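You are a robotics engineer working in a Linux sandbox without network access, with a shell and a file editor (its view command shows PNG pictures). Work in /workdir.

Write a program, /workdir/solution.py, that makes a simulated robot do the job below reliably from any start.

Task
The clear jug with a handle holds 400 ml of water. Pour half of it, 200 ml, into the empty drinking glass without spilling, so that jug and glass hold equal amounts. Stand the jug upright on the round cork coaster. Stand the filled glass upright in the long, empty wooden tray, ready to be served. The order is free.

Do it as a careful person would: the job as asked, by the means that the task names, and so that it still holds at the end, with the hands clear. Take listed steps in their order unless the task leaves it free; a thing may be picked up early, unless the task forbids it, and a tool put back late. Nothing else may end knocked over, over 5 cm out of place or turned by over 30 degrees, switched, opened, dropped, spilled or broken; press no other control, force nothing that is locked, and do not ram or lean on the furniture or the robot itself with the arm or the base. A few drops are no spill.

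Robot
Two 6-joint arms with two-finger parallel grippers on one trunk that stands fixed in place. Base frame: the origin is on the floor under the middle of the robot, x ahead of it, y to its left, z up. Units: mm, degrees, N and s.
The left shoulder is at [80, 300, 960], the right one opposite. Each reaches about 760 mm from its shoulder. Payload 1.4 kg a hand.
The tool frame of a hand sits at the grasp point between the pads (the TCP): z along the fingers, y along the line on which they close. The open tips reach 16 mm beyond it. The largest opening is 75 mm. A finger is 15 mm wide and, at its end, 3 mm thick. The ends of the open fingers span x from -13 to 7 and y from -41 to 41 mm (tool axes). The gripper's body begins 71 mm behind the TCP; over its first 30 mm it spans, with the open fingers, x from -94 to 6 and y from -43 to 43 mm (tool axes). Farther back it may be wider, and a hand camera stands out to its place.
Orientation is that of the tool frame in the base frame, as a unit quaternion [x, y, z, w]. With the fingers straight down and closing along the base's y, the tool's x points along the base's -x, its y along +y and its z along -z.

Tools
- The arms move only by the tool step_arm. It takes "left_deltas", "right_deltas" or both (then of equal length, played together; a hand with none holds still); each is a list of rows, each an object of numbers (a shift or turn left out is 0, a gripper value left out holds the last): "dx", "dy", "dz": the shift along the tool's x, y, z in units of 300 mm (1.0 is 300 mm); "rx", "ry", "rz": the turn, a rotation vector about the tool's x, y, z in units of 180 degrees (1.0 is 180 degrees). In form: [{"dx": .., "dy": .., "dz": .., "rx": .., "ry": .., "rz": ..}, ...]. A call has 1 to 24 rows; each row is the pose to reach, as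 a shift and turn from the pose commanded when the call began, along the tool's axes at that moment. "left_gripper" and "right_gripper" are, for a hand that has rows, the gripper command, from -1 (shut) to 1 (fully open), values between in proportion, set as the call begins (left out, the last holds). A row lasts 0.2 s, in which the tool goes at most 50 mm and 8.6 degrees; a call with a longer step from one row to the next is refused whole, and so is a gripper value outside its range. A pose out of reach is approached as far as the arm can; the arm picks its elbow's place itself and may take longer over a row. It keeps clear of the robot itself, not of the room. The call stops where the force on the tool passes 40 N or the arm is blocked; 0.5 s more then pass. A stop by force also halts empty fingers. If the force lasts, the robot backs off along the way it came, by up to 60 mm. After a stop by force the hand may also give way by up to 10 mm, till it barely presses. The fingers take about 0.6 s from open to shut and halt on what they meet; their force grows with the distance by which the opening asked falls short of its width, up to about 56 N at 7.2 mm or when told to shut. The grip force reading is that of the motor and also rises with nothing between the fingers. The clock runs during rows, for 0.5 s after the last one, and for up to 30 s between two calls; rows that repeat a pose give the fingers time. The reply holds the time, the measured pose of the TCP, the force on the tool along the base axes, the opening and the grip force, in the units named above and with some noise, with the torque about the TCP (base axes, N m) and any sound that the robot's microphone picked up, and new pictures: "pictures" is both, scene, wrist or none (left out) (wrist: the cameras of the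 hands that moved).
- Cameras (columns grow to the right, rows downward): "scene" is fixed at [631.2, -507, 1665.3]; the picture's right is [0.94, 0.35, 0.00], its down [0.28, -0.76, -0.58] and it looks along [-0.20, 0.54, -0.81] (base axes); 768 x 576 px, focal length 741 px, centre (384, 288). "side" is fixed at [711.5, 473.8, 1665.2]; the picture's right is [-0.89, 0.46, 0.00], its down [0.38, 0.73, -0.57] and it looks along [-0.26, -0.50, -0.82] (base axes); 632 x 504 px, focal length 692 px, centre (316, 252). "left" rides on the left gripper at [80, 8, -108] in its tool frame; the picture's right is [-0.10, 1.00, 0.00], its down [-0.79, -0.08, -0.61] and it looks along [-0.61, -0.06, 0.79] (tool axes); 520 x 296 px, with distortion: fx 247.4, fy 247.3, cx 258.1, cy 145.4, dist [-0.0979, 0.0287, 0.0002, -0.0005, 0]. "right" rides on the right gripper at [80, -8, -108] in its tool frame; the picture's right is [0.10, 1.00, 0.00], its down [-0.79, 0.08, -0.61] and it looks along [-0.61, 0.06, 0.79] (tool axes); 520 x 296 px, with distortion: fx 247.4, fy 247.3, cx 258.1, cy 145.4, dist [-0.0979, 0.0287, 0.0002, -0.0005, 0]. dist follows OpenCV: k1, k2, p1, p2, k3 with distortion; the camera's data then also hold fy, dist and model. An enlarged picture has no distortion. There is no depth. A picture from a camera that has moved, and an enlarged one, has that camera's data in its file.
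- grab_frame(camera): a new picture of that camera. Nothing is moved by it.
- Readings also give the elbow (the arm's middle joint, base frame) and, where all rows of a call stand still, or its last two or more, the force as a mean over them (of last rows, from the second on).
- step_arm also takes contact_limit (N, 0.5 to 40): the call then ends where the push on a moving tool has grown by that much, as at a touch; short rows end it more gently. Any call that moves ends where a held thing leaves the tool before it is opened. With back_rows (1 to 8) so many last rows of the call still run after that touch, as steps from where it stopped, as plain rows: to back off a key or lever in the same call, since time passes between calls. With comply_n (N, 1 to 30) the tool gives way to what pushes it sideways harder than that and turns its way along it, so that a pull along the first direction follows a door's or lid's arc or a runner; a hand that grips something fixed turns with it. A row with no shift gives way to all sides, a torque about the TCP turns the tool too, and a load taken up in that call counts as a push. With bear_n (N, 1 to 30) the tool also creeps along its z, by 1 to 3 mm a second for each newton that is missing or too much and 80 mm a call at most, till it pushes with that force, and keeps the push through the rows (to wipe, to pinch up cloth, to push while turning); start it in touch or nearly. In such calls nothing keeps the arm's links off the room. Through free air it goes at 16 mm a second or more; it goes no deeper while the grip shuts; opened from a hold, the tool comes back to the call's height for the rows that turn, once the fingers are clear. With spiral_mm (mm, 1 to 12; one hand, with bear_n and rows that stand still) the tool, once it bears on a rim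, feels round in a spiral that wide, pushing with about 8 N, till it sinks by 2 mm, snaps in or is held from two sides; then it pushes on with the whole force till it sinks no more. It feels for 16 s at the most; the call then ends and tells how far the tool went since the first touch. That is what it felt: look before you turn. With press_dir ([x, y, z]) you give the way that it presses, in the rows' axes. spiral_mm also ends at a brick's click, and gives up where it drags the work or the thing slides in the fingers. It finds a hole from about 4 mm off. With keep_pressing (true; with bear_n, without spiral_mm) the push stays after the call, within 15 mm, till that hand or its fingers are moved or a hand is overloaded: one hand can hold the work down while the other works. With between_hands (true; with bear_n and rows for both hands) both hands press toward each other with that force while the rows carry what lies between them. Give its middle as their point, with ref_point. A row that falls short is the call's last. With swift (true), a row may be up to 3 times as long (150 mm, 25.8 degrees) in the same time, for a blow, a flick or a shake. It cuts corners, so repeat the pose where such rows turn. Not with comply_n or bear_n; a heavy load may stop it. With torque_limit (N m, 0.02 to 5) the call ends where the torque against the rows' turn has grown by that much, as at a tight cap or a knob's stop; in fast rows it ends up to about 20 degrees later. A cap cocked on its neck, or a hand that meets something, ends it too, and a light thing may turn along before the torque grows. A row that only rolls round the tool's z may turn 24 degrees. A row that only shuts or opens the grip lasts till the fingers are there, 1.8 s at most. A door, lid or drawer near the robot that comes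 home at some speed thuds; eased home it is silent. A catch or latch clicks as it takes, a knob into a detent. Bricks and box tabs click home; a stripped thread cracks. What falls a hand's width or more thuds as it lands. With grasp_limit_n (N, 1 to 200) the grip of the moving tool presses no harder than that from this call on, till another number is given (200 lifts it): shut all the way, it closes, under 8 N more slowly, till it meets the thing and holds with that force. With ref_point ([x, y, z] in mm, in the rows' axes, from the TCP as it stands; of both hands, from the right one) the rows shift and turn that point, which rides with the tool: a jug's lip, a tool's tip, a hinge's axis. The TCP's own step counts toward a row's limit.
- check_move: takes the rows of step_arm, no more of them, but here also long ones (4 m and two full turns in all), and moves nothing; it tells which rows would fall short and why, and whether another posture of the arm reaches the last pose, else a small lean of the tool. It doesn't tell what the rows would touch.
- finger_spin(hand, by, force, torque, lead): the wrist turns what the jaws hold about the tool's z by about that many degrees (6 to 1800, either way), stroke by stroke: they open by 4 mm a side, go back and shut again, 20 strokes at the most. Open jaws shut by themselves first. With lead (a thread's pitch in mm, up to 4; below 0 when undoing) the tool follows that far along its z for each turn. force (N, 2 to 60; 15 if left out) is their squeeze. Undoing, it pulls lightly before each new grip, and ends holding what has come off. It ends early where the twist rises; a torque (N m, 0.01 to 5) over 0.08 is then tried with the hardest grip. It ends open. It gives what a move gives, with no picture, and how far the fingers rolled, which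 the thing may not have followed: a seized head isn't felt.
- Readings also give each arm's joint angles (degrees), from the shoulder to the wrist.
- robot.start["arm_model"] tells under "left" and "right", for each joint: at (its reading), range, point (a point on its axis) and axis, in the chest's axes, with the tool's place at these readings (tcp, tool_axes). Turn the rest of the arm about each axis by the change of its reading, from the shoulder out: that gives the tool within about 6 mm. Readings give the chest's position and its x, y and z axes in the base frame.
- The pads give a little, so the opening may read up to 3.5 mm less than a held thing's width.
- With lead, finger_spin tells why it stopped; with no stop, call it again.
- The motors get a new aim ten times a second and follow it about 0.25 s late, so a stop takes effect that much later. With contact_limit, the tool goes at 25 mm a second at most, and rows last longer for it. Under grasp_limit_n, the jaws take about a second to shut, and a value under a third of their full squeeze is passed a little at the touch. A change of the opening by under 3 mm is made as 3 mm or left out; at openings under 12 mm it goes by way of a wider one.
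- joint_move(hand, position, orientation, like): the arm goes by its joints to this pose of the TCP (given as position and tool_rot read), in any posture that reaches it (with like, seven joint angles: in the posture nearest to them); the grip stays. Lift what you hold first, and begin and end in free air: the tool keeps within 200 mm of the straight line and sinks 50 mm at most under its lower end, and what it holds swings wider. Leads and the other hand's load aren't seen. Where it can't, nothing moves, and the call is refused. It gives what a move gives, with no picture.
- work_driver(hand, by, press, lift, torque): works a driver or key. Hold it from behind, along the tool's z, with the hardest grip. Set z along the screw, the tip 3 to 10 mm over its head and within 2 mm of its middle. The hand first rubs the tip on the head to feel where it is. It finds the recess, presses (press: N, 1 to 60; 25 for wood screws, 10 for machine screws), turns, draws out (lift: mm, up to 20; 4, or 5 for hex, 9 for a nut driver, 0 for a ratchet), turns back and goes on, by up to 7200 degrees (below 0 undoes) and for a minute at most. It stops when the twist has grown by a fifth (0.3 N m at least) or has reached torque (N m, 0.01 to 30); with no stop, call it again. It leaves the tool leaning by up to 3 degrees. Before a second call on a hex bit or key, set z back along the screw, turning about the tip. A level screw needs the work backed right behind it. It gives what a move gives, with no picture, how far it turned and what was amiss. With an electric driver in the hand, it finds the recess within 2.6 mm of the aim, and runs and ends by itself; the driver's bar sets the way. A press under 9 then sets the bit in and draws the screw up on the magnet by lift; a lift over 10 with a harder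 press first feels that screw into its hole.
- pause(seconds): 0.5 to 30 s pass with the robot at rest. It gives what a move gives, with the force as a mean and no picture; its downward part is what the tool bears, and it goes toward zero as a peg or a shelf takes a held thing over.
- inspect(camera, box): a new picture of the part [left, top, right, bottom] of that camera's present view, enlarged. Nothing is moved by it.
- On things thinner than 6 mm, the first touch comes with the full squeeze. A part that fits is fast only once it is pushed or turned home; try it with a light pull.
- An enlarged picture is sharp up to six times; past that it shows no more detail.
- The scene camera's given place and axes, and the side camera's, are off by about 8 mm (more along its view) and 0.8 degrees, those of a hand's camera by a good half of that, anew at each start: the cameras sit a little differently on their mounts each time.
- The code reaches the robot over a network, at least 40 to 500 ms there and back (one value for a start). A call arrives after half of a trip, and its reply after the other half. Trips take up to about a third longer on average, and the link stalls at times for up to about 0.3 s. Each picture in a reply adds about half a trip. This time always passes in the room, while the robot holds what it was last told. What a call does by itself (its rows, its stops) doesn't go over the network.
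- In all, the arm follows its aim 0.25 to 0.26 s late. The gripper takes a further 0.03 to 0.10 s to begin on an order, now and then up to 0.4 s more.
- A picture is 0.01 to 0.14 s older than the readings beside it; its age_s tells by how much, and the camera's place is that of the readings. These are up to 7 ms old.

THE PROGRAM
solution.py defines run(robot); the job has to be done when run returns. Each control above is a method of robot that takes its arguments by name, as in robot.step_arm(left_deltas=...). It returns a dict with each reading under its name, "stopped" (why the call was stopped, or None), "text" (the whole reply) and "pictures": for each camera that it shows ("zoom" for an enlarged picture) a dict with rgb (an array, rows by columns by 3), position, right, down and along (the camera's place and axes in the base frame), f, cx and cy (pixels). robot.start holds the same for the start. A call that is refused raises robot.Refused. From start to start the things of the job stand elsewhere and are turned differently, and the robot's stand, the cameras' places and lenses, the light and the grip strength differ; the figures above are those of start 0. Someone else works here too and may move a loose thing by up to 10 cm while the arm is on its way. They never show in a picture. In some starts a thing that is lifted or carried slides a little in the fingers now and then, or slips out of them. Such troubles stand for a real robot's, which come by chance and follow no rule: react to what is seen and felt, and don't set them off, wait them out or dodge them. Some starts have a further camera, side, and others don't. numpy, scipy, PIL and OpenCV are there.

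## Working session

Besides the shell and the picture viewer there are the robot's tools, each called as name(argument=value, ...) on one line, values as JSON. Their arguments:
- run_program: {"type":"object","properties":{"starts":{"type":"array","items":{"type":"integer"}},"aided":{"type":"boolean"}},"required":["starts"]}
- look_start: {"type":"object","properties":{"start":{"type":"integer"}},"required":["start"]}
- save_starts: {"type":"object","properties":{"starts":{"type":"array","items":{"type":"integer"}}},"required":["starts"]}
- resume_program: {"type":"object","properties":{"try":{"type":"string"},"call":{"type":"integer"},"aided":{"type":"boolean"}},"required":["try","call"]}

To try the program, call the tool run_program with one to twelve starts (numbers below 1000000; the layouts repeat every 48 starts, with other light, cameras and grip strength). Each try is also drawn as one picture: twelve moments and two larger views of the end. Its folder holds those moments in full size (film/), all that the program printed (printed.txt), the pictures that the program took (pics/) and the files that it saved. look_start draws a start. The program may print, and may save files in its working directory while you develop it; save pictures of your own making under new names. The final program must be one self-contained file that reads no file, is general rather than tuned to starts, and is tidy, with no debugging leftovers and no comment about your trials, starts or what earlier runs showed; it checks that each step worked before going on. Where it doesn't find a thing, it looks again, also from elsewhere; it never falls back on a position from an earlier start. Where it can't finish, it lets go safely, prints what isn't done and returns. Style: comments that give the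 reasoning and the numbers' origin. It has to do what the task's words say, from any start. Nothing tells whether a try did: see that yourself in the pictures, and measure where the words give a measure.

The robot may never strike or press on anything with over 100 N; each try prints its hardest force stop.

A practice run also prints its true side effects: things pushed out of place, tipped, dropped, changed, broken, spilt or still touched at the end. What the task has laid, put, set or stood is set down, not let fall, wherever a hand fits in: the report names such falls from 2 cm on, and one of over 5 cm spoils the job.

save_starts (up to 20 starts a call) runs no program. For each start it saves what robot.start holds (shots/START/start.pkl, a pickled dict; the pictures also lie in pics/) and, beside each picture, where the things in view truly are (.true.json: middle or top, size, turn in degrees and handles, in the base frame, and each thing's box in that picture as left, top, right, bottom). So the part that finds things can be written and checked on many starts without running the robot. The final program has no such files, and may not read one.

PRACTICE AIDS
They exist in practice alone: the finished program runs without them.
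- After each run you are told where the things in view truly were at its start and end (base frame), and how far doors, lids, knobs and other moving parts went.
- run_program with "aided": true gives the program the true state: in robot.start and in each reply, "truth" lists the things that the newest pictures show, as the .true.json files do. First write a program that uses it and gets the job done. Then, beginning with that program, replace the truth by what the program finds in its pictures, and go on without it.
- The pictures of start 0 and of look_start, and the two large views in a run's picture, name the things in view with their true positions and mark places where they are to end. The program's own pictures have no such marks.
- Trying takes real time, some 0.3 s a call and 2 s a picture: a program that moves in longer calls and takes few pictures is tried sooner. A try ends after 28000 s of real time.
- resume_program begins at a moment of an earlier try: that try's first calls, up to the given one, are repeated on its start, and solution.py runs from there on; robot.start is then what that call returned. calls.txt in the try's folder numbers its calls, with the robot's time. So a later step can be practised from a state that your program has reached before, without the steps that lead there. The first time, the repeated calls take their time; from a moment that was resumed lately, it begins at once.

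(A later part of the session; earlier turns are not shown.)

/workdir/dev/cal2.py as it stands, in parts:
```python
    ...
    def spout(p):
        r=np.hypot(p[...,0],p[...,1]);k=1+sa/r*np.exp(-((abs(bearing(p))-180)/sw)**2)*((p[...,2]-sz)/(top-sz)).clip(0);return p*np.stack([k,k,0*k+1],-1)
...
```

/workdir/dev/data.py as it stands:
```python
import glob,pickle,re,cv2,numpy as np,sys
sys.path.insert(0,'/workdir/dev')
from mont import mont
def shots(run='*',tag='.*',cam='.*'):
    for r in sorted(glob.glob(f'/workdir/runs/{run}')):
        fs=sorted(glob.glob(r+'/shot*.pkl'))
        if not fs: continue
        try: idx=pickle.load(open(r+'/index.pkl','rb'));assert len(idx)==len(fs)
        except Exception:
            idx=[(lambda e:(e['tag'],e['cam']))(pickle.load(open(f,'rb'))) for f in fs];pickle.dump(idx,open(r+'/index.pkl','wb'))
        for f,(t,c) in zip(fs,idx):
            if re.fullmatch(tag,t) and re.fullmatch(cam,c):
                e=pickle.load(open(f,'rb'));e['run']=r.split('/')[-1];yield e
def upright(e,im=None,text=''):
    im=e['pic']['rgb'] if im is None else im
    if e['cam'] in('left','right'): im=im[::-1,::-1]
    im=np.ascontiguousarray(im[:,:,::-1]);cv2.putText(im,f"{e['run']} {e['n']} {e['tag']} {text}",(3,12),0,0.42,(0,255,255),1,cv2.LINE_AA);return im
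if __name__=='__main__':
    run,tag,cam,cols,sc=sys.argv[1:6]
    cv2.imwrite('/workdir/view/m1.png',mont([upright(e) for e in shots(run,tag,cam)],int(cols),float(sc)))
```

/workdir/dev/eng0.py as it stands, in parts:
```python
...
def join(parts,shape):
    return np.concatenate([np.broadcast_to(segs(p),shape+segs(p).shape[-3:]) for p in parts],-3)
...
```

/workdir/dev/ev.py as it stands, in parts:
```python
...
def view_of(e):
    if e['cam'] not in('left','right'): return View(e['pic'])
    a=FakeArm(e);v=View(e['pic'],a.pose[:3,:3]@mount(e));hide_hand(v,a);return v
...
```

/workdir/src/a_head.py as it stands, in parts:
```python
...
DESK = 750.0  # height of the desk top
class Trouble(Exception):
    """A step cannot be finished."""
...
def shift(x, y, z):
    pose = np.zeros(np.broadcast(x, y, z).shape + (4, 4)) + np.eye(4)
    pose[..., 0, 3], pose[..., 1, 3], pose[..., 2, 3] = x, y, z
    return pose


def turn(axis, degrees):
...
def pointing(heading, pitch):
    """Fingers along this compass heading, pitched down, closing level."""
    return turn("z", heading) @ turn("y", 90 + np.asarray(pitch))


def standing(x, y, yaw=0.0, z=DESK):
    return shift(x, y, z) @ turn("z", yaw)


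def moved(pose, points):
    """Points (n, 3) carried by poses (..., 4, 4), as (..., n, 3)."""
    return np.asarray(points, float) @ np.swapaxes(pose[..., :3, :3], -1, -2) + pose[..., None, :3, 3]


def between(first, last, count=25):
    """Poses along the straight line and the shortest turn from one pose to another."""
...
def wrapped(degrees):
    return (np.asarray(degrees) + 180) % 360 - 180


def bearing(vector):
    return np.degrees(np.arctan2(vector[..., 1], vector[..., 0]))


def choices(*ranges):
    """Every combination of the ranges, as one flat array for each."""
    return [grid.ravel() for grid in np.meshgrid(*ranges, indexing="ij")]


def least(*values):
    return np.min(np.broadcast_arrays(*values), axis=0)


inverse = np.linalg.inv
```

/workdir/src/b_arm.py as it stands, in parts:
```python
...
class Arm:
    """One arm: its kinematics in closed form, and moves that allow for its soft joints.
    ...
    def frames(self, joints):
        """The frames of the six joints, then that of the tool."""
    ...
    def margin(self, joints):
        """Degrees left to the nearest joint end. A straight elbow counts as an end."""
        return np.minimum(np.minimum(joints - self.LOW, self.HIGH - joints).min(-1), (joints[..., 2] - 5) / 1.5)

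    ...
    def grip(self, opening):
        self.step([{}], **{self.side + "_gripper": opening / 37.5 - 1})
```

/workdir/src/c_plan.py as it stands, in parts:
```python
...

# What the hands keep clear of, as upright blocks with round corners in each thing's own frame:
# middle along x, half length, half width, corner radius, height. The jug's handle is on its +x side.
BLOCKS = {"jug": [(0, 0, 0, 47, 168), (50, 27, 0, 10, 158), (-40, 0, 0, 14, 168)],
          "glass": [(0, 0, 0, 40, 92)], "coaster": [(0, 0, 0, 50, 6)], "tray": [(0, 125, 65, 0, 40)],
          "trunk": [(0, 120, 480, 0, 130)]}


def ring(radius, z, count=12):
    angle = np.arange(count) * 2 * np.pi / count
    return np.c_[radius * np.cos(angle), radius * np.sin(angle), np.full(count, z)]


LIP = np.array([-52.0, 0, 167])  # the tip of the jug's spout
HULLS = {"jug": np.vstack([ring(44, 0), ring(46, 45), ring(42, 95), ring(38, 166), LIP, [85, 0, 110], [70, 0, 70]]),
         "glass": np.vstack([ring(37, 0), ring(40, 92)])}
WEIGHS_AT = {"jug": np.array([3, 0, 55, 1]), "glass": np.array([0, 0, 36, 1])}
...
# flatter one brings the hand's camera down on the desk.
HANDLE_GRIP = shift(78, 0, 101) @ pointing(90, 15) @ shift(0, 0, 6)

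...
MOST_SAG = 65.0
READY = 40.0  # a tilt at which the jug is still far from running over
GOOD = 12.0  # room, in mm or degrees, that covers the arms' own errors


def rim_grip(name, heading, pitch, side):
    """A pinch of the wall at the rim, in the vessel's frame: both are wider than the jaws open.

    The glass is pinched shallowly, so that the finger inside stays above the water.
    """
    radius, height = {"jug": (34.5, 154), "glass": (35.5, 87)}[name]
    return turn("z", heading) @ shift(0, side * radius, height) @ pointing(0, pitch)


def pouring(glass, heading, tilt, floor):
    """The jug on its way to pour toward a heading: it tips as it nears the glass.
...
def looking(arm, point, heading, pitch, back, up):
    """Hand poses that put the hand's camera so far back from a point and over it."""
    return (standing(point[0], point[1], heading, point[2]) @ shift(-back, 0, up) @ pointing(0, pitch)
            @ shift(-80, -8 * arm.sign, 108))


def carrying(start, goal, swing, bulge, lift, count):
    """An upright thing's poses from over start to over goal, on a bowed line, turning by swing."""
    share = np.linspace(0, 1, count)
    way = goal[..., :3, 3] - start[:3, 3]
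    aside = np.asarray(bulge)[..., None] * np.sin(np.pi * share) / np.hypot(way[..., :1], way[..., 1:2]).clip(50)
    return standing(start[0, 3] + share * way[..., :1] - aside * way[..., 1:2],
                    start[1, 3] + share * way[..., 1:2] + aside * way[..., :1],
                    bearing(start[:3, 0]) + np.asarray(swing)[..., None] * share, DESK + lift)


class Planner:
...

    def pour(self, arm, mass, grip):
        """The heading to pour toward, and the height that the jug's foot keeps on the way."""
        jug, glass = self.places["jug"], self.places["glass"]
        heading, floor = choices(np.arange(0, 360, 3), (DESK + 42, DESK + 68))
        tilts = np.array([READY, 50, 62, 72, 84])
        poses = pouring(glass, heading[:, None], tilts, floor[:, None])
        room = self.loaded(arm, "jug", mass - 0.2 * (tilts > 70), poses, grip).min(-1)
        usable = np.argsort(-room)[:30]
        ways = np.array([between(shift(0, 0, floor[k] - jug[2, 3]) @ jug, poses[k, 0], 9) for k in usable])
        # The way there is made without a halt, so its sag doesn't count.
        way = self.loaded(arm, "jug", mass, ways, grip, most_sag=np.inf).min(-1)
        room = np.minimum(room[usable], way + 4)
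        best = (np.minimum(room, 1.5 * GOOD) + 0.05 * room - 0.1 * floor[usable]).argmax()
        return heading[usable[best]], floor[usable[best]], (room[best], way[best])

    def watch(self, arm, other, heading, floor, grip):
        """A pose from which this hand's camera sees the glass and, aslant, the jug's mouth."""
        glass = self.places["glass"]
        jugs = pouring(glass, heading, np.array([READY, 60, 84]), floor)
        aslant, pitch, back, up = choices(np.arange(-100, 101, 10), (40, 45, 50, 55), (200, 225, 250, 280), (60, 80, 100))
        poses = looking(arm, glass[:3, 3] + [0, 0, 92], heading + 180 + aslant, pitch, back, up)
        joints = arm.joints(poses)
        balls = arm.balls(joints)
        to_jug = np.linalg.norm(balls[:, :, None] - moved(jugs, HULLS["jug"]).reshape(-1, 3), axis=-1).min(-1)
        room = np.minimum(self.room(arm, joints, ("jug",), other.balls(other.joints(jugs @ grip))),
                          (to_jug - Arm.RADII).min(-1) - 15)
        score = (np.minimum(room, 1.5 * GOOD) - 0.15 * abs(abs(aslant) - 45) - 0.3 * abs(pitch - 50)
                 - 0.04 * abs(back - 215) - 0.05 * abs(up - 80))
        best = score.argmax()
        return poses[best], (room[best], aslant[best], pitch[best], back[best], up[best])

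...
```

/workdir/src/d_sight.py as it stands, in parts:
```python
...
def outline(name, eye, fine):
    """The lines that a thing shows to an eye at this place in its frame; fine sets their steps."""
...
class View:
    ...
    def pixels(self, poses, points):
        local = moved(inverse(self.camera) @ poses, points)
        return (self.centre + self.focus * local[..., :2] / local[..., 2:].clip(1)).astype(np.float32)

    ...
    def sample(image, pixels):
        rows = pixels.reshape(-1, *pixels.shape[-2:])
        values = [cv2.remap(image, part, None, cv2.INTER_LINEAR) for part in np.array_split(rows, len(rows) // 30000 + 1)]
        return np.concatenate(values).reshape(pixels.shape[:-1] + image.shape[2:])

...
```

View /workdir/view/m1.png

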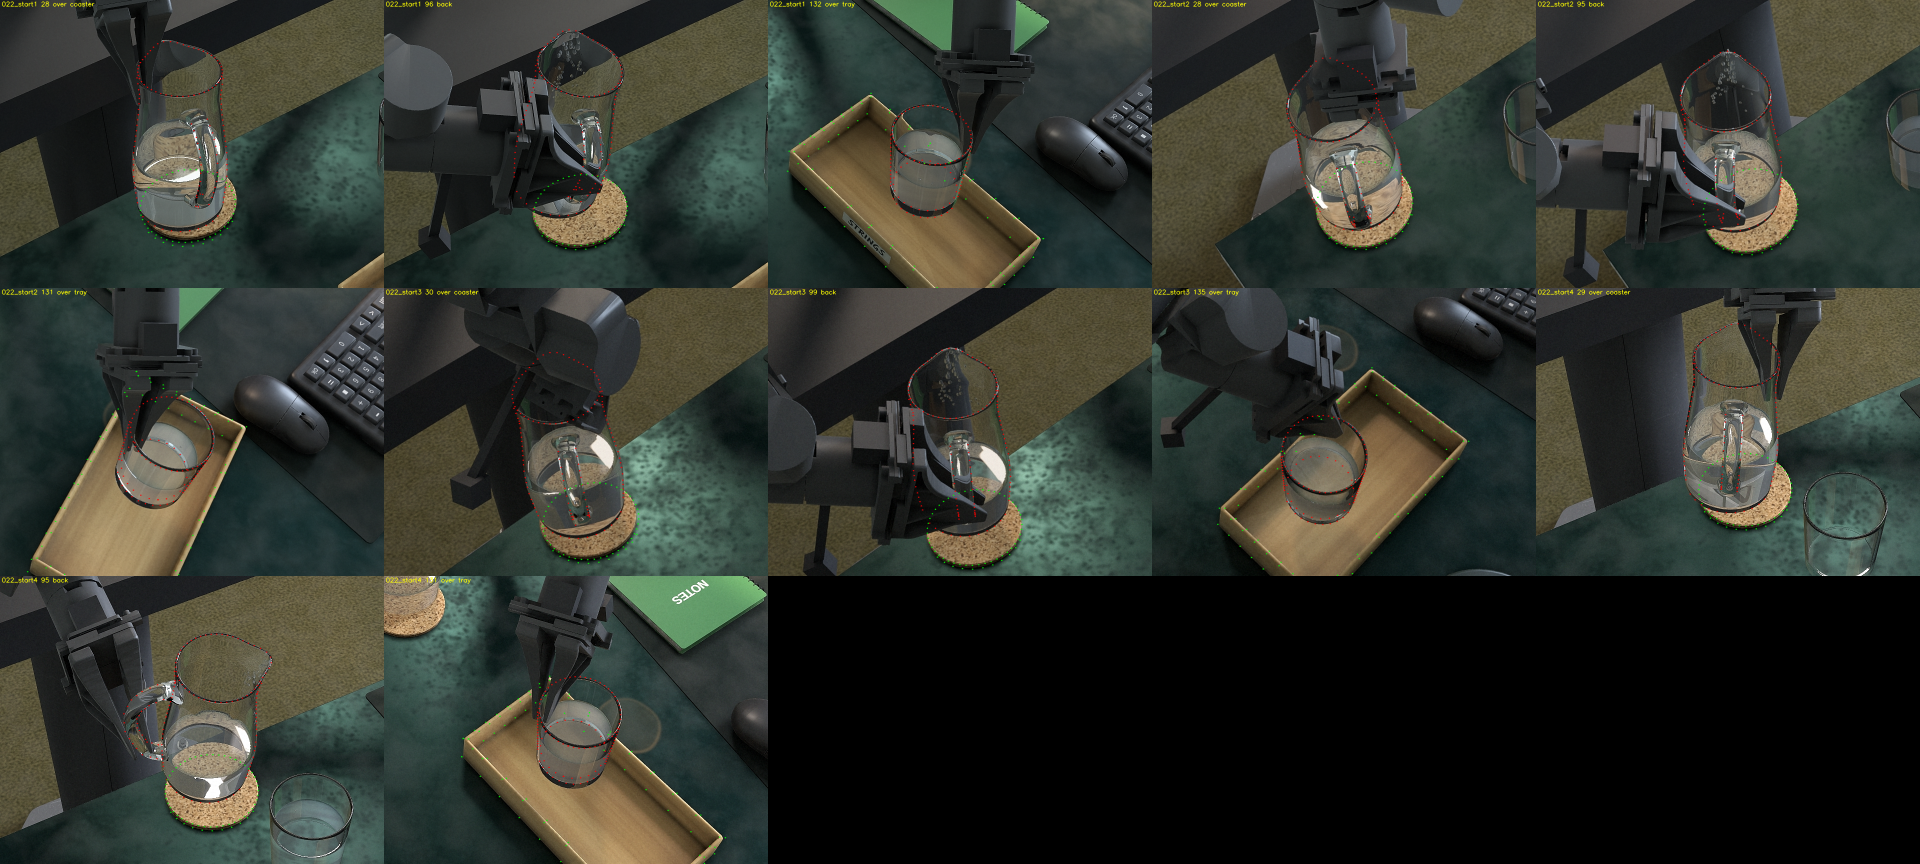

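```bash
cd /workdir; cat > dev/ev7.py <<'E'
from ev import *
rng=np.random.default_rng(0)
def vis(v,name,p):
    L=np.vstack(outline(name,v.eye(p),2));return v.sample(v.free.astype(np.float32),v.pixels(p,L)[None]).mean()
for e in shots(sys.argv[1],'look (jug|glass)( handle)? plain|over (jug|glass)|before handle plain','left|right'):
    name='glass' if 'glass' in e['tag'] else 'jug';v=view_of(e);T=e['places'][name];tcp=e[e['cam']][:3,3];far='look' in e['tag']
    pr=((18,18,7),(3,3,6 if name=='jug' else .01)) if far else ((9,9,6),(3,3,5 if name=='jug' else .01))
    p,r=v.fit(name,T,*pr,tcp);o=[]
    for d in(25,40,60,80,100):
        for k in range(2):
            a=rng.uniform(0,7);q,s=v.fit(name,shift(d*np.cos(a),d*np.sin(a),0)@T,*pr,tcp);dd=np.linalg.norm((q-p)[:3,3])
            o.append('%d:%.2f%s'%(d,s,'*' if dd<8 else ' '))
    print(e['run'][9:],e['tag'][:16].ljust(16),'%.2f vis %.2f '%(r,vis(v,name,p)),' '.join(o))
E
python dev/ev7.py '022*'
```

```text
1 look jug plain   0.80 vis 1.00  25:0.80* 25:0.80* 40:0.78* 40:0.78* 60:0.76* 60:0.76* 80:0.72* 80:0.72* 100:0.09  100:0.37 
1 over jug         0.42 vis 0.65  25:0.39* 25:0.39* 40:0.33* 40:0.32* 60:0.22  60:0.11  80:0.19  80:0.05  100:0.03  100:0.06 
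1 look jug handle  0.62 vis 0.91  25:0.61* 25:0.61* 40:0.60* 40:0.60* 60:0.58* 60:0.60* 80:0.52* 80:0.43  100:0.35  100:0.19 
1 before handle pl 0.32 vis 0.59  25:0.30* 25:0.30* 40:0.27* 40:0.26* 60:0.06  60:0.24  80:0.07  80:0.09  100:0.13  100:0.19 
1 look glass plain 0.59 vis 1.00  25:0.58* 25:0.58* 40:0.57* 40:0.57* 60:0.20  60:0.54* 80:0.19  80:0.51* 100:0.21  100:0.27 
1 over glass       0.30 vis 0.55  25:0.30* 25:0.26* 40:0.21  40:0.08  60:0.03  60:0.03  80:0.02  80:0.20  100:0.00  100:0.06 
2 look jug plain   0.67 vis 1.00  25:0.66* 25:0.66* 40:0.65* 40:0.65* 60:0.62* 60:0.63* 80:0.58* 80:0.40  100:0.15  100:0.37 
2 over jug         0.44 vis 0.72  25:0.41* 25:0.41* 40:0.36* 40:0.36* 60:0.11  60:0.06  80:0.08  80:0.08  100:0.13  100:0.05 
2 look jug handle  0.52 vis 0.93  25:0.52* 25:0.52* 40:0.51* 40:0.50* 60:0.48* 60:0.48* 80:0.45* 80:0.24  100:0.26  100:0.15 
2 before handle pl 0.37 vis 0.63  25:0.44* 25:0.44* 40:0.41* 40:0.32* 60:0.20  60:0.20  80:0.21  80:0.18  100:0.12  100:0.07 
2 look glass plain 0.71 vis 1.00  25:0.70* 25:0.70* 40:0.68* 40:0.68* 60:0.66* 60:0.67* 80:0.18  80:0.60* 100:0.17  100:0.16 
2 over glass       0.26 vis 0.52  25:0.23* 25:0.25* 40:0.21* 40:0.16  60:0.12  60:0.02  80:0.16  80:0.11  100:0.20  100:0.11 
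3 look jug plain   0.77 vis 1.00  25:0.77* 25:0.77* 40:0.76* 40:0.75* 60:0.73* 60:0.74* 80:0.69* 80:0.15  100:0.12  100:0.15 
3 over jug         0.37 vis 0.54  25:0.34* 25:0.34* 40:0.29* 40:0.28* 60:0.05  60:0.03  80:0.09  80:0.05  100:0.06  100:0.02 
3 look jug handle  0.51 vis 0.90  25:0.50* 25:0.50* 40:0.49* 40:0.49* 60:0.47* 60:0.46* 80:0.30  80:0.20  100:0.12  100:0.19 
3 before handle pl 0.37 vis 0.62  25:0.34* 25:0.34* 40:0.35* 40:0.30* 60:0.28  60:0.14  80:0.11  80:0.22  100:0.15  100:0.11 
3 look glass plain 0.69 vis 1.00  25:0.68* 25:0.68* 40:0.66* 40:0.67* 60:0.63* 60:0.65* 80:0.63* 80:0.54* 100:0.29  100:0.11 
3 over glass       0.34 vis 0.54  25:0.28* 25:0.33* 40:0.23  40:0.29* 60:0.35  60:0.35  80:0.08  80:0.32  100:0.36  100:0.12 
4 look jug plain   0.57 vis 0.97  25:0.56* 25:0.56* 40:0.55* 40:0.55* 60:0.53* 60:0.36  80:0.17  80:0.48* 100:0.18  100:0.17 
4 over jug         0.36 vis 0.70  25:0.33* 25:0.12  40:0.11  40:0.27* 60:0.19  60:0.08  80:0.15  80:0.11  100:0.17  100:0.03 
4 look jug handle  0.53 vis 0.86  25:0.51  25:0.52  40:0.51* 40:0.51  60:0.47* 60:0.47* 80:0.46  80:0.46  100:0.15  100:0.11 
4 before handle pl 0.35 vis 0.63  25:0.37* 25:0.41* 40:0.12  40:0.24* 60:0.13  60:0.24  80:0.07  80:0.14  100:0.06  100:0.09 
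4 look glass plain 0.67 vis 0.95  25:0.67* 25:0.67* 40:0.66* 40:0.66* 60:0.63* 60:0.40  80:0.26  80:0.19  100:0.25  100:0.19 
4 over glass       0.30 vis 0.48  25:0.23* 25:0.28* 40:0.19  40:0.08  60:0.04  60:0.19  80:0.03  80:0.07  100:0.06  100:-0.00 
```

```bash
cd /workdir; cp -r src dev/src_aided; python - <<'E'
import re
p='src/c_plan.py';s=open(p).read()
a=s.index('# What the hands keep clear');b=s.index('def ring(')
s=s[:a]+'''# What the hands keep clear of, as upright blocks with round corners in each thing's own frame:
# middle along x, half length, half width, corner radius, height. The jug's handle is on its +x side.
BLOCKS = {"jug": [(0, 0, 0, 47, 168), (50, 27, 0, 10, 158), (-40, 0, 0, 14, 168)],
          "glass": [(0, 0, 0, 40, 92)], "coaster": [(0, 0, 0, 50, 6)], "tray": [(0, 125, 65, 0, 40)]}
# The furniture, as least and greatest corners, wide enough for wherever the robot stands at the desk.
FURNITURE = np.array([[[-900, -900, 0], [1200, 900, DESK]],
                      [[-120, -480, 0], [120, 480, 880]],  # the robot's trunk
                      [[620, 165, 0], [1200, 900, 792]],  # mouse and keyboard
                      [[535, 100, 1085], [1200, 460, 1500]]])  # the lamp that hangs over the desk


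'''+s[b:]
s=s.replace("LIP = np.array([-52.0, 0, 167])","LIP = np.array([-50.0, 0, 167])")
s=s.replace("HANDLE_GRIP = shift(78, 0, 101)","HANDLE_GRIP = shift(80.5, 0, 100)")
s=s.replace('{"jug": (34.5, 154), "glass": (35.5, 87)}','{"jug": (37, 154), "glass": (38, 87)}')
a=s.index('def carrying(');b=s.index('    def pour(self')
s=s[:a]+'''def heading_of(vessel):
    """The yaw of a vessel that may be tipped toward its spout."""
    return bearing(vessel[..., :3, 1]) - 90


def carrying(start, ends, swing, bulge, lift, count):
    """A vessel's poses from start to over ends, on a bowed line, turning by swing and coming upright.

    Its foot keeps at least lift over the desk.
    """
    share = np.linspace(0, 1, count)
    way = ends[..., :3, 3] - start[:3, 3]
    swing, bulge, lift = (np.asarray(value)[..., None] for value in (swing, bulge, lift))
    aside = bulge * np.sin(np.pi * share) / np.hypot(way[..., :1], way[..., 1:2]).clip(50)
    tilt = np.degrees(np.arcsin(start[2, 0])) * (1 - share)
    height = DESK + lift + (start[2, 3] - DESK - lift).clip(0) * (1 - share)
    return standing(start[0, 3] + share * way[..., :1] - aside * way[..., 1:2],
                    start[1, 3] + share * way[..., 1:2] + aside * way[..., :1],
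                    heading_of(start) + swing * share, height) @ turn("y", -tilt)


class Hold:
    """A way to hold a vessel. grip is the hand's pose, as it is read, in the vessel's frame."""

    def __init__(self, arm, name, mass, grip, home, by_handle=False):
        self.arm, self.name, self.mass, self.grip, self.home, self.by_handle = arm, name, mass, grip, home, by_handle

    @property
    def pose(self):
        return self.arm.pose @ inverse(self.grip)

    def outside(self, hand):
        """Where the fingers are clear of the vessel: back out of the handle, or up off the rim."""
        return hand @ shift(0, 0, -60) if self.by_handle else shift(0, 0, 48) @ hand


class Planner:
    """Rates candidate moves by the least room they leave, and picks among them."""

    def __init__(self, arms, places):
        self.arms, self.places = arms, places

    def gap(self, points, radii, skip):
        """Least distance from balls to the things on the desk."""
        gap = np.full(points.shape[:-2], np.inf)
        for name, place in self.places.items():
            if name not in skip:
                local = moved(inverse(place), points)
                for middle, length, width, corner, height in BLOCKS[name]:
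                    out = np.hypot((abs(local[..., 0] - middle) - length).clip(0),
                                   (abs(local[..., 1]) - width).clip(0)) - corner
                    up = local[..., 2] - height
                    distance = np.where((out > 0) & (up > 0), np.hypot(out, up), np.maximum(out, up))
                    gap = np.minimum(gap, (distance - radii).min(-1))
        return gap

    def room(self, arm, joints, skip=(), others=None):
        """Room of a hand at these joints: to the joints' ends, the furniture, the things, the other arm.

        The robot cuts moves short that bring its arms near each other, so they stay 25 mm apart.
        """
        balls = arm.balls(joints)
        if others is None:
            others = next(other.balls(other.aim) for other in self.arms if other is not arm)
        others = others.reshape(-1, 3)
        squares = (balls ** 2).sum(-1)[..., None] + (others ** 2).sum(-1) - 2 * balls @ others.T
        apart = np.sqrt(squares.clip(0)) - Arm.RADII[:, None] - np.resize(Arm.RADII, len(others))
        boxes = [(np.linalg.norm(balls - balls.clip(*box), axis=-1) - Arm.RADII).min(-1) for box in FURNITURE]
        return least(arm.margin(joints), *boxes, self.gap(balls, Arm.RADII, skip), apart.min((-1, -2)) - 25)

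    def loaded(self, hold, poses, most_sag=MOST_SAG):
        """The same for a hand that holds a vessel at these poses, with its sag and its own room."""
        arm, hand = hold.arm, poses @ hold.grip
        joints = arm.joints(hand)
        orders = joints + arm.sag(joints, hold.mass, (inverse(hold.grip) @ WEIGHS_AT[hold.name])[..., :3])
        sag = np.linalg.norm(arm.frames(orders)[-1][..., :3, 3] - hand[..., :3, 3], axis=-1)
        return least(self.room(arm, joints, (hold.name,)), arm.margin(orders), most_sag - sag,
                     self.gap(moved(poses, HULLS[hold.name]), 0, (hold.name, "coaster")))

    def standing_room(self, hold, poses):
        """Room for taking a vessel that stands at these poses, or for leaving it there."""
        outside = self.room(hold.arm, hold.arm.joints(hold.outside(poses @ hold.grip)), (hold.name,))
        return least(outside + 4, self.loaded(hold, poses))

    def landing(self, hold, start, spots, costs, liking=None):
        """Where to stand a held vessel, and the way to over there. Gives a score, the room, the end, the way.

        liking(ends) adds to the score of end poses.
        """
        spot, swing = choices(np.arange(len(spots)), np.arange(-210, 211, 10) if hold.name == "jug" else np.arange(-80, 81, 10))
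        ends = standing(spots[spot, 0], spots[spot, 1], heading_of(start) + swing, spots[spot, 2])
        lifts = (LIFTS[hold.name] + 16 * hold.by_handle) + np.array([0, 26, 60])
        hover = standing(spots[spot, 0], spots[spot, 1], heading_of(start) + swing, DESK + lifts[0])
        room = self.standing_room(hold, hover if hold.name == "glass" else ends)
        if hold.name == "glass":  # its foot comes down between the tray's walls, which count as a solid block
            room = np.minimum(room, self.room(hold.arm, hold.arm.joints(ends @ hold.grip), ("glass",)))
        score = comfort(room) - costs[spot] - 0.01 * abs(swing) + (liking(ends) if liking else 0)
        end, bulge, lift = choices(np.argsort(-score)[:24], (0, -70, 70), lifts)
        # The way is gone without a halt, so its sag counts only at its end.
        ways = carrying(start, ends[end], swing[end], bulge, lift, 9)[:, 1:]
        way = self.loaded(hold, ways, MOST_SAG + np.r_[np.full(7, 25), 0]).min(-1)
        score = score[end] + comfort(np.minimum(room[end], way)) - comfort(room[end]) - 0.03 * abs(bulge) - 0.1 * (lift - lifts[0])
        best = score.argmax()
        return (score[best], min(room[end[best]], way[best]), ends[end[best]],
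                carrying(start, ends[end[best]], swing[end[best]], bulge[best], lift[best], 40))

    def goals(self, hold):
        """The spots where a vessel is to stand, and what each costs."""
        if hold.name == "jug":
            return moved(self.places["coaster"], [[0, 0, 6]]), np.zeros(1)
        # The tray's floor is 242 x 122 mm. Its middle is best, but often beyond the reach.
        along, across = choices(np.arange(-72, 73, 12), (-12, 0, 12))
        costs = 0.08 * abs(along) + 0.3 * (abs(along) - 55).clip(0) + 0.8 * abs(across)
        return moved(self.places["tray"], np.c_[along, across, 0 * along + 4]), costs

    def handle_liking(self, handle):
        """A score for poses of the jug: high where it can be taken by the handle, and rising toward there."""
        yaws = np.arange(0, 360, 5)
        room = self.standing_room(handle, standing(*self.places["coaster"][:2, 3], yaws, DESK + 6))

        def liking(ends):
            then = np.interp(heading_of(ends), yaws, room, period=360)
            left_to_turn = abs(wrapped(heading_of(ends) - yaws[room.argmax()]))
            return 8 * (then > GOOD) + 0.5 * then.clip(0, 1.5 * GOOD) - 0.05 * left_to_turn
        return liking

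    def pinch(self, name, mass, arms, liking=None):
        """The best pinch at the rim for bringing a vessel to its goal."""
        place, plans = self.places[name], []
        # On the jug the pinch, 90 degrees round from the hand's heading, keeps 45 from spout and handle.
        headings = np.r_[-45:46:15, 135:226:15] if name == "jug" else np.arange(-120, 121, 10) - heading_of(place)
        pitches = (45, 52, 60, 70, 80) if name == "jug" else (25, 30, 35, 42, 50, 60)
        for arm in arms:
            for pitch, side in zip(*choices(pitches, (-1, 1))):
                grips = rim_grip(name, headings, pitch, side)
                start = standing(*place[:2, 3], heading_of(place), DESK + LIFTS[name])
                holds = Hold(arm, name, mass, grips, place)
                pick = np.minimum(self.room(arm, arm.joints(place @ grips), (name,)), self.loaded(holds, start) + 4)
                askew = abs(wrapped(heading_of(place) + headings - bearing(place[:3, 3] - arm.base)))
                for k in np.argsort(0.02 * askew - np.minimum(pick, 2 * GOOD))[:5 if name == "jug" else 1]:
                    if pick[k] > 0:
                        hold = Hold(arm, name, mass, grips[k], place)
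                        score, room, end, _ = self.landing(hold, start, *self.goals(hold), liking)
                        score += comfort(min(pick[k], room)) - comfort(room) + 0.25 * min(pitch, 42)
                        plans.append((score, min(pick[k], room), hold))
        _, room, hold = max(plans, key=lambda plan: plan[0], default=(0, 0, None))
        if room < 2:
            raise Trouble(f"there is no way to carry the {name} by its rim")
        return hold

'''+s[b:]
a=s.index('    def pour(self');b=s.index('    def watch(')
s=s[:a]+'''    def pour(self, hold):
        """The heading to pour toward, and the height that the jug's foot keeps on the way."""
        glass, start = self.places["glass"], hold.arm.target @ inverse(hold.grip)
        heading, floor = choices(np.arange(0, 360, 3), (DESK + 42, DESK + 68))
        poses = pouring(glass, heading[:, None], np.array([READY, 50, 62, 72, 84]), floor[:, None])
        room = self.loaded(hold, poses).min(-1)
        usable = np.argsort(-room)[:30]
        ways = np.array([between(shift(0, 0, floor[k] - start[2, 3]) @ start, poses[k, 0], 9) for k in usable])
        # The way there is made without a halt, so its sag doesn't count.
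        room = np.minimum(room[usable], self.loaded(hold, ways, np.inf).min(-1) + 4)
        best = (np.minimum(room, 1.5 * GOOD) + 0.05 * room - 0.1 * floor[usable]).argmax()
        if room[best] < 0:
            raise Trouble("there is no room to pour")
        return heading[usable[best]], floor[usable[best]]

'''+s[b:]
a=s.index('    def watch(')
s=s[:a]+'''    def watch(self, arm, hold, heading, floor):
        """A pose from which this hand's camera sees the glass and, aslant, the jug's mouth."""
        glass = self.places["glass"]
        jugs = pouring(glass, heading, np.array([READY, 60, 84]), floor)
        aslant, pitch, back, up = choices(np.arange(-100, 101, 10), (40, 45, 50, 55), (200, 225, 250, 280), (60, 80, 100))
        poses = looking(arm, glass[:3, 3] + [0, 0, 92], heading + 180 + aslant, pitch, back, up)
        joints = arm.joints(poses)
        to_jug = np.linalg.norm(arm.balls(joints)[:, :, None] - moved(jugs, HULLS["jug"]).reshape(-1, 3), axis=-1).min(-1)
        room = np.minimum(self.room(arm, joints, ("jug",), hold.arm.balls(hold.arm.joints(jugs @ hold.grip))),
                          (to_jug - Arm.RADII).min(-1) - 15)
        score = (np.minimum(room, 1.5 * GOOD) - 0.15 * abs(abs(aslant) - 45) - 0.3 * abs(pitch - 50)
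                 - 0.04 * abs(back - 215) - 0.05 * abs(up - 80))
        return poses[score.argmax()]

    def viewpoint(self, arm, name, heading):
        """A pose, near this heading, from which the hand's camera looks down at all of a vessel."""
        height = HULLS[name][:, 2].max()
        aside, tipped, back, up = choices(np.arange(-90, 91, 15), np.arange(-20, 11, 5), (-30, 0, 30), (0, 30, 60))
        poses = looking(arm, self.places[name][:3, 3], heading + aside, 62 + tipped,
                        190 + 0.3 * height + back, 150 + 0.6 * height + up)
        room = self.room(arm, arm.joints(poses))
        # Until a hand has looked, the scene camera's places may be 25 mm off, hence the wider room.
        score = np.minimum(room, 2.5 * GOOD) - 0.1 * abs(aside) - 0.3 * abs(tipped) - 0.05 * abs(back) - 0.05 * up
        return poses[score.argmax()]

    def route(self, arm, pose):
        """Joint angles to a pose through free air, arching over or drawing back from what is in the way."""
        share = np.linspace(0, 1, 41)[:, None]
        upper, elbow, hurry = choices((0, 6, 12, 20, 30, 42), (0, 15, 30, 45), (0, -1, 1))
        arch = np.minimum(1, 5 * np.minimum(share, 1 - share))
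        routes = arm.aim + share * (arm.joints(pose) - arm.aim) + np.zeros((len(upper), 1, 1))
        routes[..., 1:3] += arch * np.c_[upper, elbow][:, None]
        # The arm may swing round before it stretches, or after.
        routes[..., :1] += hurry[:, None, None] * share * (1 - share) * (routes[0, -1, 0] - routes[0, 0, 0])
        room = self.room(arm, routes)
        # Near its ends a route has no more room than they have; in between it should have plenty.
        wanted = least(3 * GOOD, room[0, 0] + 150 * share[:, 0], room[0, -1] + 150 * (1 - share[:, 0]))
        wanted = np.minimum(wanted, np.maximum(arm.margin(routes), 0.8 * min(GOOD, room[0, 0], room[0, -1])))
        lack = (wanted - room).clip(0).max(-1)
        best = (lack + 0.05 * upper + 0.05 * elbow + abs(hurry)).argmin()
        if room[best].min() < min(0, room[0, 0]) - 5:
            raise Trouble(f"the {arm.side} hand finds no free way")
        return routes[best]
'''
s=s.replace('''GOOD = 12.0  # room, in mm or degrees, that covers the arms' own errors
''','''GOOD = 12.0  # room, in mm or degrees, that covers the arms' own errors
LIFTS = {"jug": 26, "glass": 62}  # carried no higher than clears the coaster, or the tray's wall


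def comfort(room):
    """The score of so much room: steep until it is enough, gentle from there on."""
    return 3 * np.minimum(room, GOOD) + 0.3 * np.minimum(room, 2 * GOOD)
''')
open(p,'w').write(s)
E
cat > dev/off.py <<'E'
import sys,pickle,json,time;sys.path.insert(0,'dev')
for f in('a_head','b_arm','c_plan'): exec(open(f'/workdir/src/{f}.py').read())
def layout(s):
    T={};d=pickle.load(open(f'/workdir/shots/{s}/start.pkl','rb'))
    for c in d['pictures']:
        for t in json.load(open(f'/workdir/shots/{s}/pics/000_{c}.true.json'))['things']:
            if 'centre' in t or t['name'] not in T: T[t['name']]=t
    P={}
    for k,n in(('jug','water jug'),('glass','tumbler'),('coaster','coaster'),('tray','string tray')):
        c=T[n].get('centre',T[n].get('top'));P[k]=standing(c[0],c[1],T[n]['yaw'] if k!='glass' else 0)
    P['jug']=P['jug']@shift(-17.5,0,0)
    return d,P
def PARK(a): return shift(230,520*a.sign,1000)@pointing(50*a.sign,60)
def setup(s):
    d,P=layout(s)
    class R: start=d
    L,A=Arm(R,'left'),Arm(R,'right')
    for a in(L,A): a.aim=a.joints(PARK(a))
    return L,A,Planner([L,A],P)
np.set_printoptions(legacy='1.25')
def play(s,P2=None):
    L,A,pl=setup(s);P=pl.places;t=time.time();out=[];rs=[]
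    if P2: P2(P)
    def go(arm,pose):
        r=pl.route(arm,pose);rs.append(int(pl.room(arm,r).min()));arm.aim=r[-1]
    def take(h):
        go(h.arm,pl.viewpoint(h.arm,h.name,bearing((P[h.name]@h.grip)[:3,2])));go(h.arm,h.outside(P[h.name]@h.grip));h.arm.aim=h.arm.joints(P[h.name]@h.grip)
    def deliver(h,start,liking=None):
        sc,room,end,way=pl.landing(h,start,*pl.goals(h),liking);P[h.name]=end;o=h.outside(end@h.grip)
        h.arm.aim=h.arm.joints(shift(0,0,90)@o@turn('y',15) if h.by_handle else shift(0,0,15)@o);go(h.arm,PARK(h.arm))
        return 'r%d lift%d sw%d'%(room,way[-1][2,3]-750,wrapped(heading_of(end)-heading_of(start)))
    try:
        for k in range(3):
            H=Hold(A,'jug',0.72,HANDLE_GRIP,P['jug'],True);h=pl.standing_room(H,P['jug']);out.append('h%d'%h)
            if h>0.8*GOOD: break
            lk=pl.handle_liking(H);hd=pl.pinch('jug',0.72,[A],lk);take(hd);out.append('[p%d %s]'%(np.degrees(np.arcsin(-hd.grip[2,2])).round(),deliver(hd,P['jug'],lk)))
        take(H);A.aim=A.joints(shift(0,0,30)@P['jug']@H.grip);hd,fl=pl.pour(H);R=pouring(P['glass'],hd,READY,fl);A.aim=A.joints(R@H.grip);del P['jug']
        out.append('pour %d %d r%d'%(hd,fl-750,pl.loaded(H,pouring(P['glass'],hd,np.array([40,50,62,72,84]),fl)).min()))
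        go(L,pl.watch(L,H,hd,fl));go(L,PARK(L));H.mass=.52;out.append('back '+deliver(H,R))
        g=pl.pinch('glass',.42,[L,A]);take(g);out.append('serve %s p%d %s'%(g.arm.side[0],np.degrees(np.arcsin(-g.grip[2,2])).round(),deliver(g,P['glass'])))
        out.append(str((inverse(P['tray'])@P['glass'])[:2,3].round().astype(int)))
    except Trouble as e: out.append('TROUBLE '+str(e))
    return ' '.join(out)+' routes %s t%.0f'%(sorted(rs)[:3],time.time()-t)
if __name__=='__main__':
  for s in range(36): print(s,play(s))
E
python dev/off.py
```

```text
0 h-428 [p45 r32 lift26 sw-80] h23 pour 90 42 r18 back r23 lift42 sw70 serve l p25 r15 lift62 sw59 [-72 -12] routes [8, 10, 19] t5
1 h9 [p45 r29 lift26 sw40] h23 pour 102 42 r17 back r23 lift42 sw70 serve l p35 r20 lift62 sw20 [-12   0] routes [8, 19, 19] t4
2 h-530 [p52 r26 lift26 sw-60] h23 pour 93 42 r19 back r16 lift42 sw60 serve l p25 r10 lift62 sw40 [12  0] routes [8, 14, 18] t5
3 h-131 [p45 r26 lift26 sw170] h22 pour 75 42 r18 back r20 lift42 sw80 serve r p25 r11 lift62 sw-59 [60  0] routes [3, 3, 8] t5
4 h-716 [p45 r30 lift26 sw-80] h23 pour 81 42 r17 back r23 lift42 sw0 serve r p30 r13 lift62 sw-50 [48  0] routes [8, 13, 16] t3
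5 h-420 [p45 r30 lift26 sw150] h-16 [p45 r27 lift26 sw40] h18 pour 93 42 r19 back r12 lift42 sw70 serve l p35 r21 lift62 sw40 [-36   0] routes [8, 13, 19] t6
6 h-454 [p45 r33 lift26 sw-120] h23 pour 87 42 r19 back r22 lift42 sw60 serve r p35 r13 lift62 sw-20 [0 0] routes [8, 17, 19] t5
7 h-509 [p52 r16 lift26 sw160] h20 pour 105 42 r19 back r18 lift42 sw50 serve l p35 r19 lift62 sw10 [12  0] routes [7, 8, 9] t4
8 h-161 [p52 r24 lift26 sw140] h23 pour 102 42 r19 back r16 lift42 sw30 serve r p35 r18 lift62 sw0 [0 0] routes [8, 17, 17] t4
9 h12 pour 111 42 r20 back r18 lift42 sw40 serve r p35 r17 lift62 sw-20 [0 0] routes [8, 19, 19] t2
10 h-516 [p45 r30 lift26 sw-110] h23 pour 99 42 r18 back r23 lift42 sw40 TROUBLE there is no way to carry the glass by its rim routes [8, 14, 17] t4
11 h-109 [p52 r25 lift26 sw-60] h22 pour 87 42 r17 back r19 lift42 sw50 serve r p25 r12 lift62 sw20 [72  0] routes [8, 16, 18] t4
12 h-58 [p45 r29 lift26 sw-30] h18 pour 87 68 r12 back r12 lift102 sw40 serve r p35 r15 lift62 sw0 [-24   0] routes [8, 18, 19] t5
13 h-462 [p45 r24 lift26 sw110] h17 pour 90 42 r18 back r23 lift42 sw-20 serve l p25 r4 lift62 sw50 [-72 -12] routes [6, 8, 14] t3
14 h-7 [p52 r25 lift26 sw30] h23 pour 84 42 r14 back r23 lift42 sw50 serve r p30 r12 lift62 sw-50 [0 0] routes [8, 16, 18] t4
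15 h-27 [p60 r21 lift26 sw-10] h23 pour 99 42 r19 back r23 lift42 sw-30 serve l p30 r22 lift62 sw20 [24  0] routes [8, 8, 18] t4
16 h-531 [p52 r32 lift26 sw-60] h18 pour 90 42 r14 back r18 lift42 sw70 serve l p25 r10 lift62 sw20 [-48   0] routes [8, 14, 18] t4
17 h-495 [p45 r18 lift26 sw-110] h19 pour 90 42 r19 back r23 lift42 sw50 serve l p30 r21 lift62 sw40 [-48   0] routes [8, 11, 15] t4
18 h0 [p60 r30 lift26 sw70] h23 pour 87 42 r18 back r17 lift42 sw80 serve r p35 r18 lift62 sw10 [0 0] routes [8, 18, 24] t5
19 h17 pour 105 42 r20 back r23 lift42 sw40 serve l p30 r18 lift62 sw-10 [48  0] routes [8, 20, 20] t2
20 h0 [p52 r26 lift26 sw40] h23 pour 111 42 r20 back r20 lift42 sw40 serve l p42 r20 lift62 sw70 [0 0] routes [8, 18, 20] t5
21 h16 pour 87 42 r18 back r22 lift42 sw70 serve l p25 r15 lift62 sw20 [0 0] routes [8, 23, 28] t3
22 h-390 [p52 r25 lift26 sw80] h16 pour 105 42 r20 back r17 lift42 sw50 serve l p30 r16 lift62 sw10 [48  0] routes [-1, 8, 13] t3
23 h-49 [p52 r24 lift26 sw110] h23 pour 96 42 r16 back r15 lift42 sw30 serve l p35 r22 lift62 sw30 [-12   0] routes [8, 17, 18] t4
24 h-31 [p52 r22 lift26 sw130] h17 pour 93 42 r17 back r12 lift42 sw50 serve l p42 r19 lift62 sw0 [-24   0] routes [8, 14, 18] t5
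25 h-481 [p60 r17 lift26 sw-130] h20 pour 81 42 r17 back r23 lift42 sw60 serve r p25 r11 lift62 sw10 [ 0 12] routes [8, 10, 14] t4
26 h-429 [p52 r21 lift26 sw-150] h16 pour 96 42 r19 back r17 lift42 sw50 serve r p25 r12 lift62 sw0 [0 0] routes [8, 12, 13] t5
27 h-52 [p45 r29 lift26 sw150] h23 pour 96 42 r19 back r16 lift42 sw70 serve l p42 r18 lift62 sw0 [0 0] routes [8, 19, 19] t5
28 h-55 [p45 r33 lift26 sw130] h21 pour 75 42 r17 back r20 lift42 sw70 TROUBLE there is no way to carry the glass by its rim routes [3, 3, 8] t4
29 h-108 [p45 r29 lift26 sw150] h18 pour 93 42 r17 back r18 lift42 sw70 serve l p25 r19 lift62 sw50 [48  0] routes [8, 18, 19] t5
30 h17 pour 90 68 r18 back r19 lift42 sw70 serve r p42 r22 lift62 sw-10 [0 0] routes [8, 28, 28] t2
31 h5 [p45 r26 lift26 sw30] h19 pour 78 42 r18 back r15 lift42 sw60 serve r p35 r17 lift62 sw0 [0 0] routes [8, 14, 14] t5
32 h15 pour 99 42 r20 back r13 lift42 sw50 serve l p30 r21 lift62 sw50 [24  0] routes [8, 18, 19] t3
33 h11 pour 96 42 r18 back r23 lift42 sw60 serve l p25 r15 lift62 sw20 [0 0] routes [8, 23, 26] t3
34 h-559 [p52 r20 lift26 sw-40] h23 pour 87 42 r20 back r21 lift42 sw60 serve l p30 r22 lift62 sw40 [-24   0] routes [8, 12, 23] t4
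35 h-4 [p45 r27 lift26 sw20] h23 pour 102 42 r18 back r23 lift42 sw30 serve l p42 r22 lift62 sw-10 [-12   0] routes [8, 18, 20] t3
```

```bash
cd /workdir; cat > dev/off3.py <<'E'
from off import *
import subprocess
def why(pl,h,pose,skip=()):
    arm=h.arm;hand=pose@h.grip;j=arm.joints(hand);o=j+arm.sag(j,h.mass,(inverse(h.grip)@WEIGHS_AT[h.name])[:3]);b=arm.balls(j)
    return dict(m=arm.margin(j).round(),mo=arm.margin(o).round(),sag=(65-np.linalg.norm(arm.frames(o)[-1][:3,3]-hand[:3,3])).round(),box=[(np.linalg.norm(b-b.clip(*x),axis=-1)-Arm.RADII).min().round() for x in FURNITURE],gap=pl.gap(b,Arm.RADII,(h.name,)).round(),j=j.round())
for s in map(int,sys.argv[1:]):
    L,A,pl=setup(s);P=pl.places;print(s,{k:(*v[:2,3].round(),bearing(v[:3,0]).round()) for k,v in P.items()})
    P['jug']=shift(0,0,6)@P['coaster']@turn('z',bearing(P['coaster'][:3,3]-A.base)-53-bearing(P['coaster'][:3,0]))
    for arm in(L,A):
        for pitch in(15,20,25,30,35,42):
          for side in(-1,1):
            hs=np.arange(-120,121,10);g=rim_grip('glass',hs,pitch,side);h=Hold(arm,'glass',.42,g,None);pick=np.minimum(pl.room(arm,arm.joints(P['glass']@g),('glass',)),pl.loaded(h,shift(0,0,62)@P['glass'])+4);k=pick.argmax()
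            h.grip=g[k];sc,room,end,way=pl.landing(h,shift(0,0,62)@P['glass'],*pl.goals(h))
            if room>-8 and pick[k]>0: print(' ',arm.side,pitch,side,'pick',hs[k],pick[k].round(),'room',room.round(),(inverse(P['tray'])@end)[:2,3].round(),'end',why(pl,h,end)['box'],why(pl,h,end)['gap'],why(pl,h,way[-1]))
E
cd dev; python off3.py 10 28 13 | cut -c1-260
```

```text
10 {'jug': (556.0, -33.0, 78.0), 'glass': (399.0, 128.0, 0.0), 'coaster': (434.0, -113.0, -1.0), 'tray': (771.0, 129.0, -92.0)}
  left 15 -1 pick 40 6.0 room -5.0 [ 48. -12.] end [10.0, 167.0, 91.0, 92.0] 39.0 {'m': -2.0, 'mo': -3.0, 'sag': 11.0, 'box': [68.0, 171.0, 106.0, 35.0], 'gap': 71.0, 'j': array([-25.,   6.,   2.,  21.,  24.,  -7.])}
28 {'jug': (604.0, -267.0, -174.0), 'glass': (564.0, -18.0, 0.0), 'coaster': (372.0, -170.0, -72.0), 'tray': (757.0, -27.0, -67.0)}
  left 15 -1 pick -40 6.0 room 9.0 [-60.   0.] end [10.0, 177.0, 126.0, 100.0] 39.0 {'m': 14.0, 'mo': 13.0, 'sag': 9.0, 'box': [68.0, 188.0, 135.0, 48.0], 'gap': 62.0, 'j': array([-29.,  18.,  26.,   8.,  18.,  -5.])}
  left 15 1 pick -20 6.0 room 10.0 [-72.   0.] end [10.0, 183.0, 65.0, 91.0] 39.0 {'m': 17.0, 'mo': 16.0, 'sag': 15.0, 'box': [68.0, 194.0, 110.0, 39.0], 'gap': 61.0, 'j': array([-28.,  21.,  30.,  13.,  46., -16.])}
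  left 20 -1 pick -80 18.0 room 9.0 [-72. -12.] end [22.0, 187.0, 124.0, 81.0] 38.0 {'m': 17.0, 'mo': 16.0, 'sag': 11.0, 'box': [80.0, 197.0, 137.0, 32.0], 'gap': 81.0, 'j': array([-29.,  22.,  31.,  13.,  17.,  -7.])}
  left 20 1 pick 30 18.0 room 7.0 [-72. -12.] end [22.0, 186.0, 68.0, 73.0] 38.0 {'m': 14.0, 'mo': 13.0, 'sag': 17.0, 'box': [80.0, 195.0, 112.0, 25.0], 'gap': 81.0, 'j': array([-29.,  21.,  26.,  24.,  45., -21.])}
  left 25 -1 pick 0 31.0 room -4.0 [-72. -12.] end [35.0, 181.0, 126.0, 65.0] 38.0 {'m': 7.0, 'mo': 6.0, 'sag': 13.0, 'box': [93.0, 186.0, 143.0, 18.0], 'gap': 91.0, 'j': array([-28.,  17.,  15.,  28.,  16.,  -8.])}
  right 15 -1 pick -30 6.0 room 10.0 [-24. -12.] end [10.0, 177.0, 163.0, 136.0] 27.0 {'m': 13.0, 'mo': 12.0, 'sag': 10.0, 'box': [68.0, 188.0, 170.0, 104.0], 'gap': 62.0, 'j': array([ 28.,  17.,  24.,  12., -37.,  11.])}
  right 15 1 pick -30 6.0 room 9.0 [ 36. -12.] end [10.0, 197.0, 176.0, 204.0] 27.0 {'m': 13.0, 'mo': 12.0, 'sag': 9.0, 'box': [68.0, 206.0, 199.0, 169.0], 'gap': 62.0, 'j': array([ 14.,  17.,  24.,  12.,  34., -11.])}
  right 20 -1 pick 80 18.0 room 6.0 [  0. -12.] end [22.0, 194.0, 196.0, 177.0] 38.0 {'m': 12.0, 'mo': 12.0, 'sag': 6.0, 'box': [80.0, 202.0, 217.0, 150.0], 'gap': 71.0, 'j': array([ 20.,  19.,  24.,  15., -10.,   4.])}
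  right 20 1 pick 10 18.0 room 7.0 [  0. -12.] end [22.0, 193.0, 136.0, 158.0] 38.0 {'m': 12.0, 'mo': 11.0, 'sag': 7.0, 'box': [80.0, 202.0, 164.0, 122.0], 'gap': 70.0, 'j': array([20., 19., 23., 17., 18., -7.])}
13 {'jug': (617.0, -185.0, 129.0), 'glass': (449.0, 45.0, 0.0), 'coaster': (452.0, -99.0, -82.0), 'tray': (742.0, 140.0, 14.0)}
  left 15 -1 pick -70 6.0 room 9.0 [-60. -12.] end [10.0, 206.0, 63.0, 87.0] 39.0 {'m': 33.0, 'mo': 32.0, 'sag': 20.0, 'box': [68.0, 219.0, 109.0, 35.0], 'gap': 64.0, 'j': array([-27.,  33.,  55.,  -3.,  36., -11.])}
  left 20 -1 pick -30 18.0 room 12.0 [-72. -12.] end [22.0, 197.0, 64.0, 75.0] 38.0 {'m': 23.0, 'mo': 22.0, 'sag': 26.0, 'box': [80.0, 208.0, 110.0, 28.0], 'gap': 79.0, 'j': array([-29.,  28.,  39.,  18.,  45., -21.])}
  left 25 -1 pick -60 31.0 room 4.0 [-72. -12.] end [35.0, 195.0, 64.0, 55.0] 38.0 {'m': 16.0, 'mo': 15.0, 'sag': 26.0, 'box': [93.0, 203.0, 110.0, 10.0], 'gap': 88.0, 'j': array([-28.,  25.,  29.,  31.,  42., -25.])}
  right 15 -1 pick -20 6.0 room 5.0 [-72.   0.] end [10.0, 167.0, 56.0, 89.0] 6.0 {'m': 16.0, 'mo': 15.0, 'sag': 5.0, 'box': [68.0, 180.0, 105.0, 39.0], 'gap': 49.0, 'j': array([ 35.,  19.,  28.,   6., -14.,   4.])}
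  right 15 1 pick 20 6.0 room 2.0 [-72.   0.] end [10.0, 169.0, 37.0, 90.0] 2.0 {'m': 13.0, 'mo': 12.0, 'sag': 7.0, 'box': [68.0, 181.0, 95.0, 40.0], 'gap': 45.0, 'j': array([32., 17., 24., 10., 27., -8.])}
  right 20 -1 pick -20 18.0 room 1.0 [-72. -12.] end [22.0, 168.0, 64.0, 85.0] 17.0 {'m': 10.0, 'mo': 9.0, 'sag': 6.0, 'box': [80.0, 178.0, 110.0, 38.0], 'gap': 62.0, 'j': array([ 33.,  17.,  20.,  17., -13.,   5.])}
  right 20 1 pick -20 18.0 room 0.0 [-72. -12.] end [22.0, 168.0, 37.0, 77.0] 17.0 {'m': 10.0, 'mo': 9.0, 'sag': 7.0, 'box': [80.0, 178.0, 95.0, 25.0], 'gap': 62.0, 'j': array([33., 17., 20., 18., 16., -6.])}
```

```bash
cd /workdir; python - <<'E'
import pickle,json,numpy as np
np.set_printoptions(precision=0,suppress=True,legacy='1.25')
for s in range(0,36,2):
    d=pickle.load(open(f'shots/{s}/start.pkl','rb'));T={}
    for c in d['pictures']:
        for t in json.load(open(f'shots/{s}/pics/000_{c}.true.json'))['things']:
            if 'centre' in t: T[t['name']]=t
    g=lambda n,k='centre':np.array(T[n][k]) if n in T else None
    print(s,'cam',np.array(d['pictures']['scene']['position']),'side' in d['pictures'],'lamp',g('desk lamp arm'),g('desk lamp arm','pivot'),'mouse',g('computer mouse'),'tray',g('string tray'),T['string tray']['yaw'])
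E
```

```text
0 cam [ 631. -507. 1665.] True lamp [ 677.  355. 1181.] [ 945.   10. 1110.] mouse [730. 295. 771.] tray [710. 123. 770.] -10.0
2 cam [ 839. -347. 1654.] True lamp [ 677.  305. 1181.] [ 945.  -40. 1110.] mouse [730. 245. 771.] tray [700.  49. 770.] 109.0Traceback (most recent call last):
  File "<stdin>", line 9, in <module>
KeyError: 'string tray'
```

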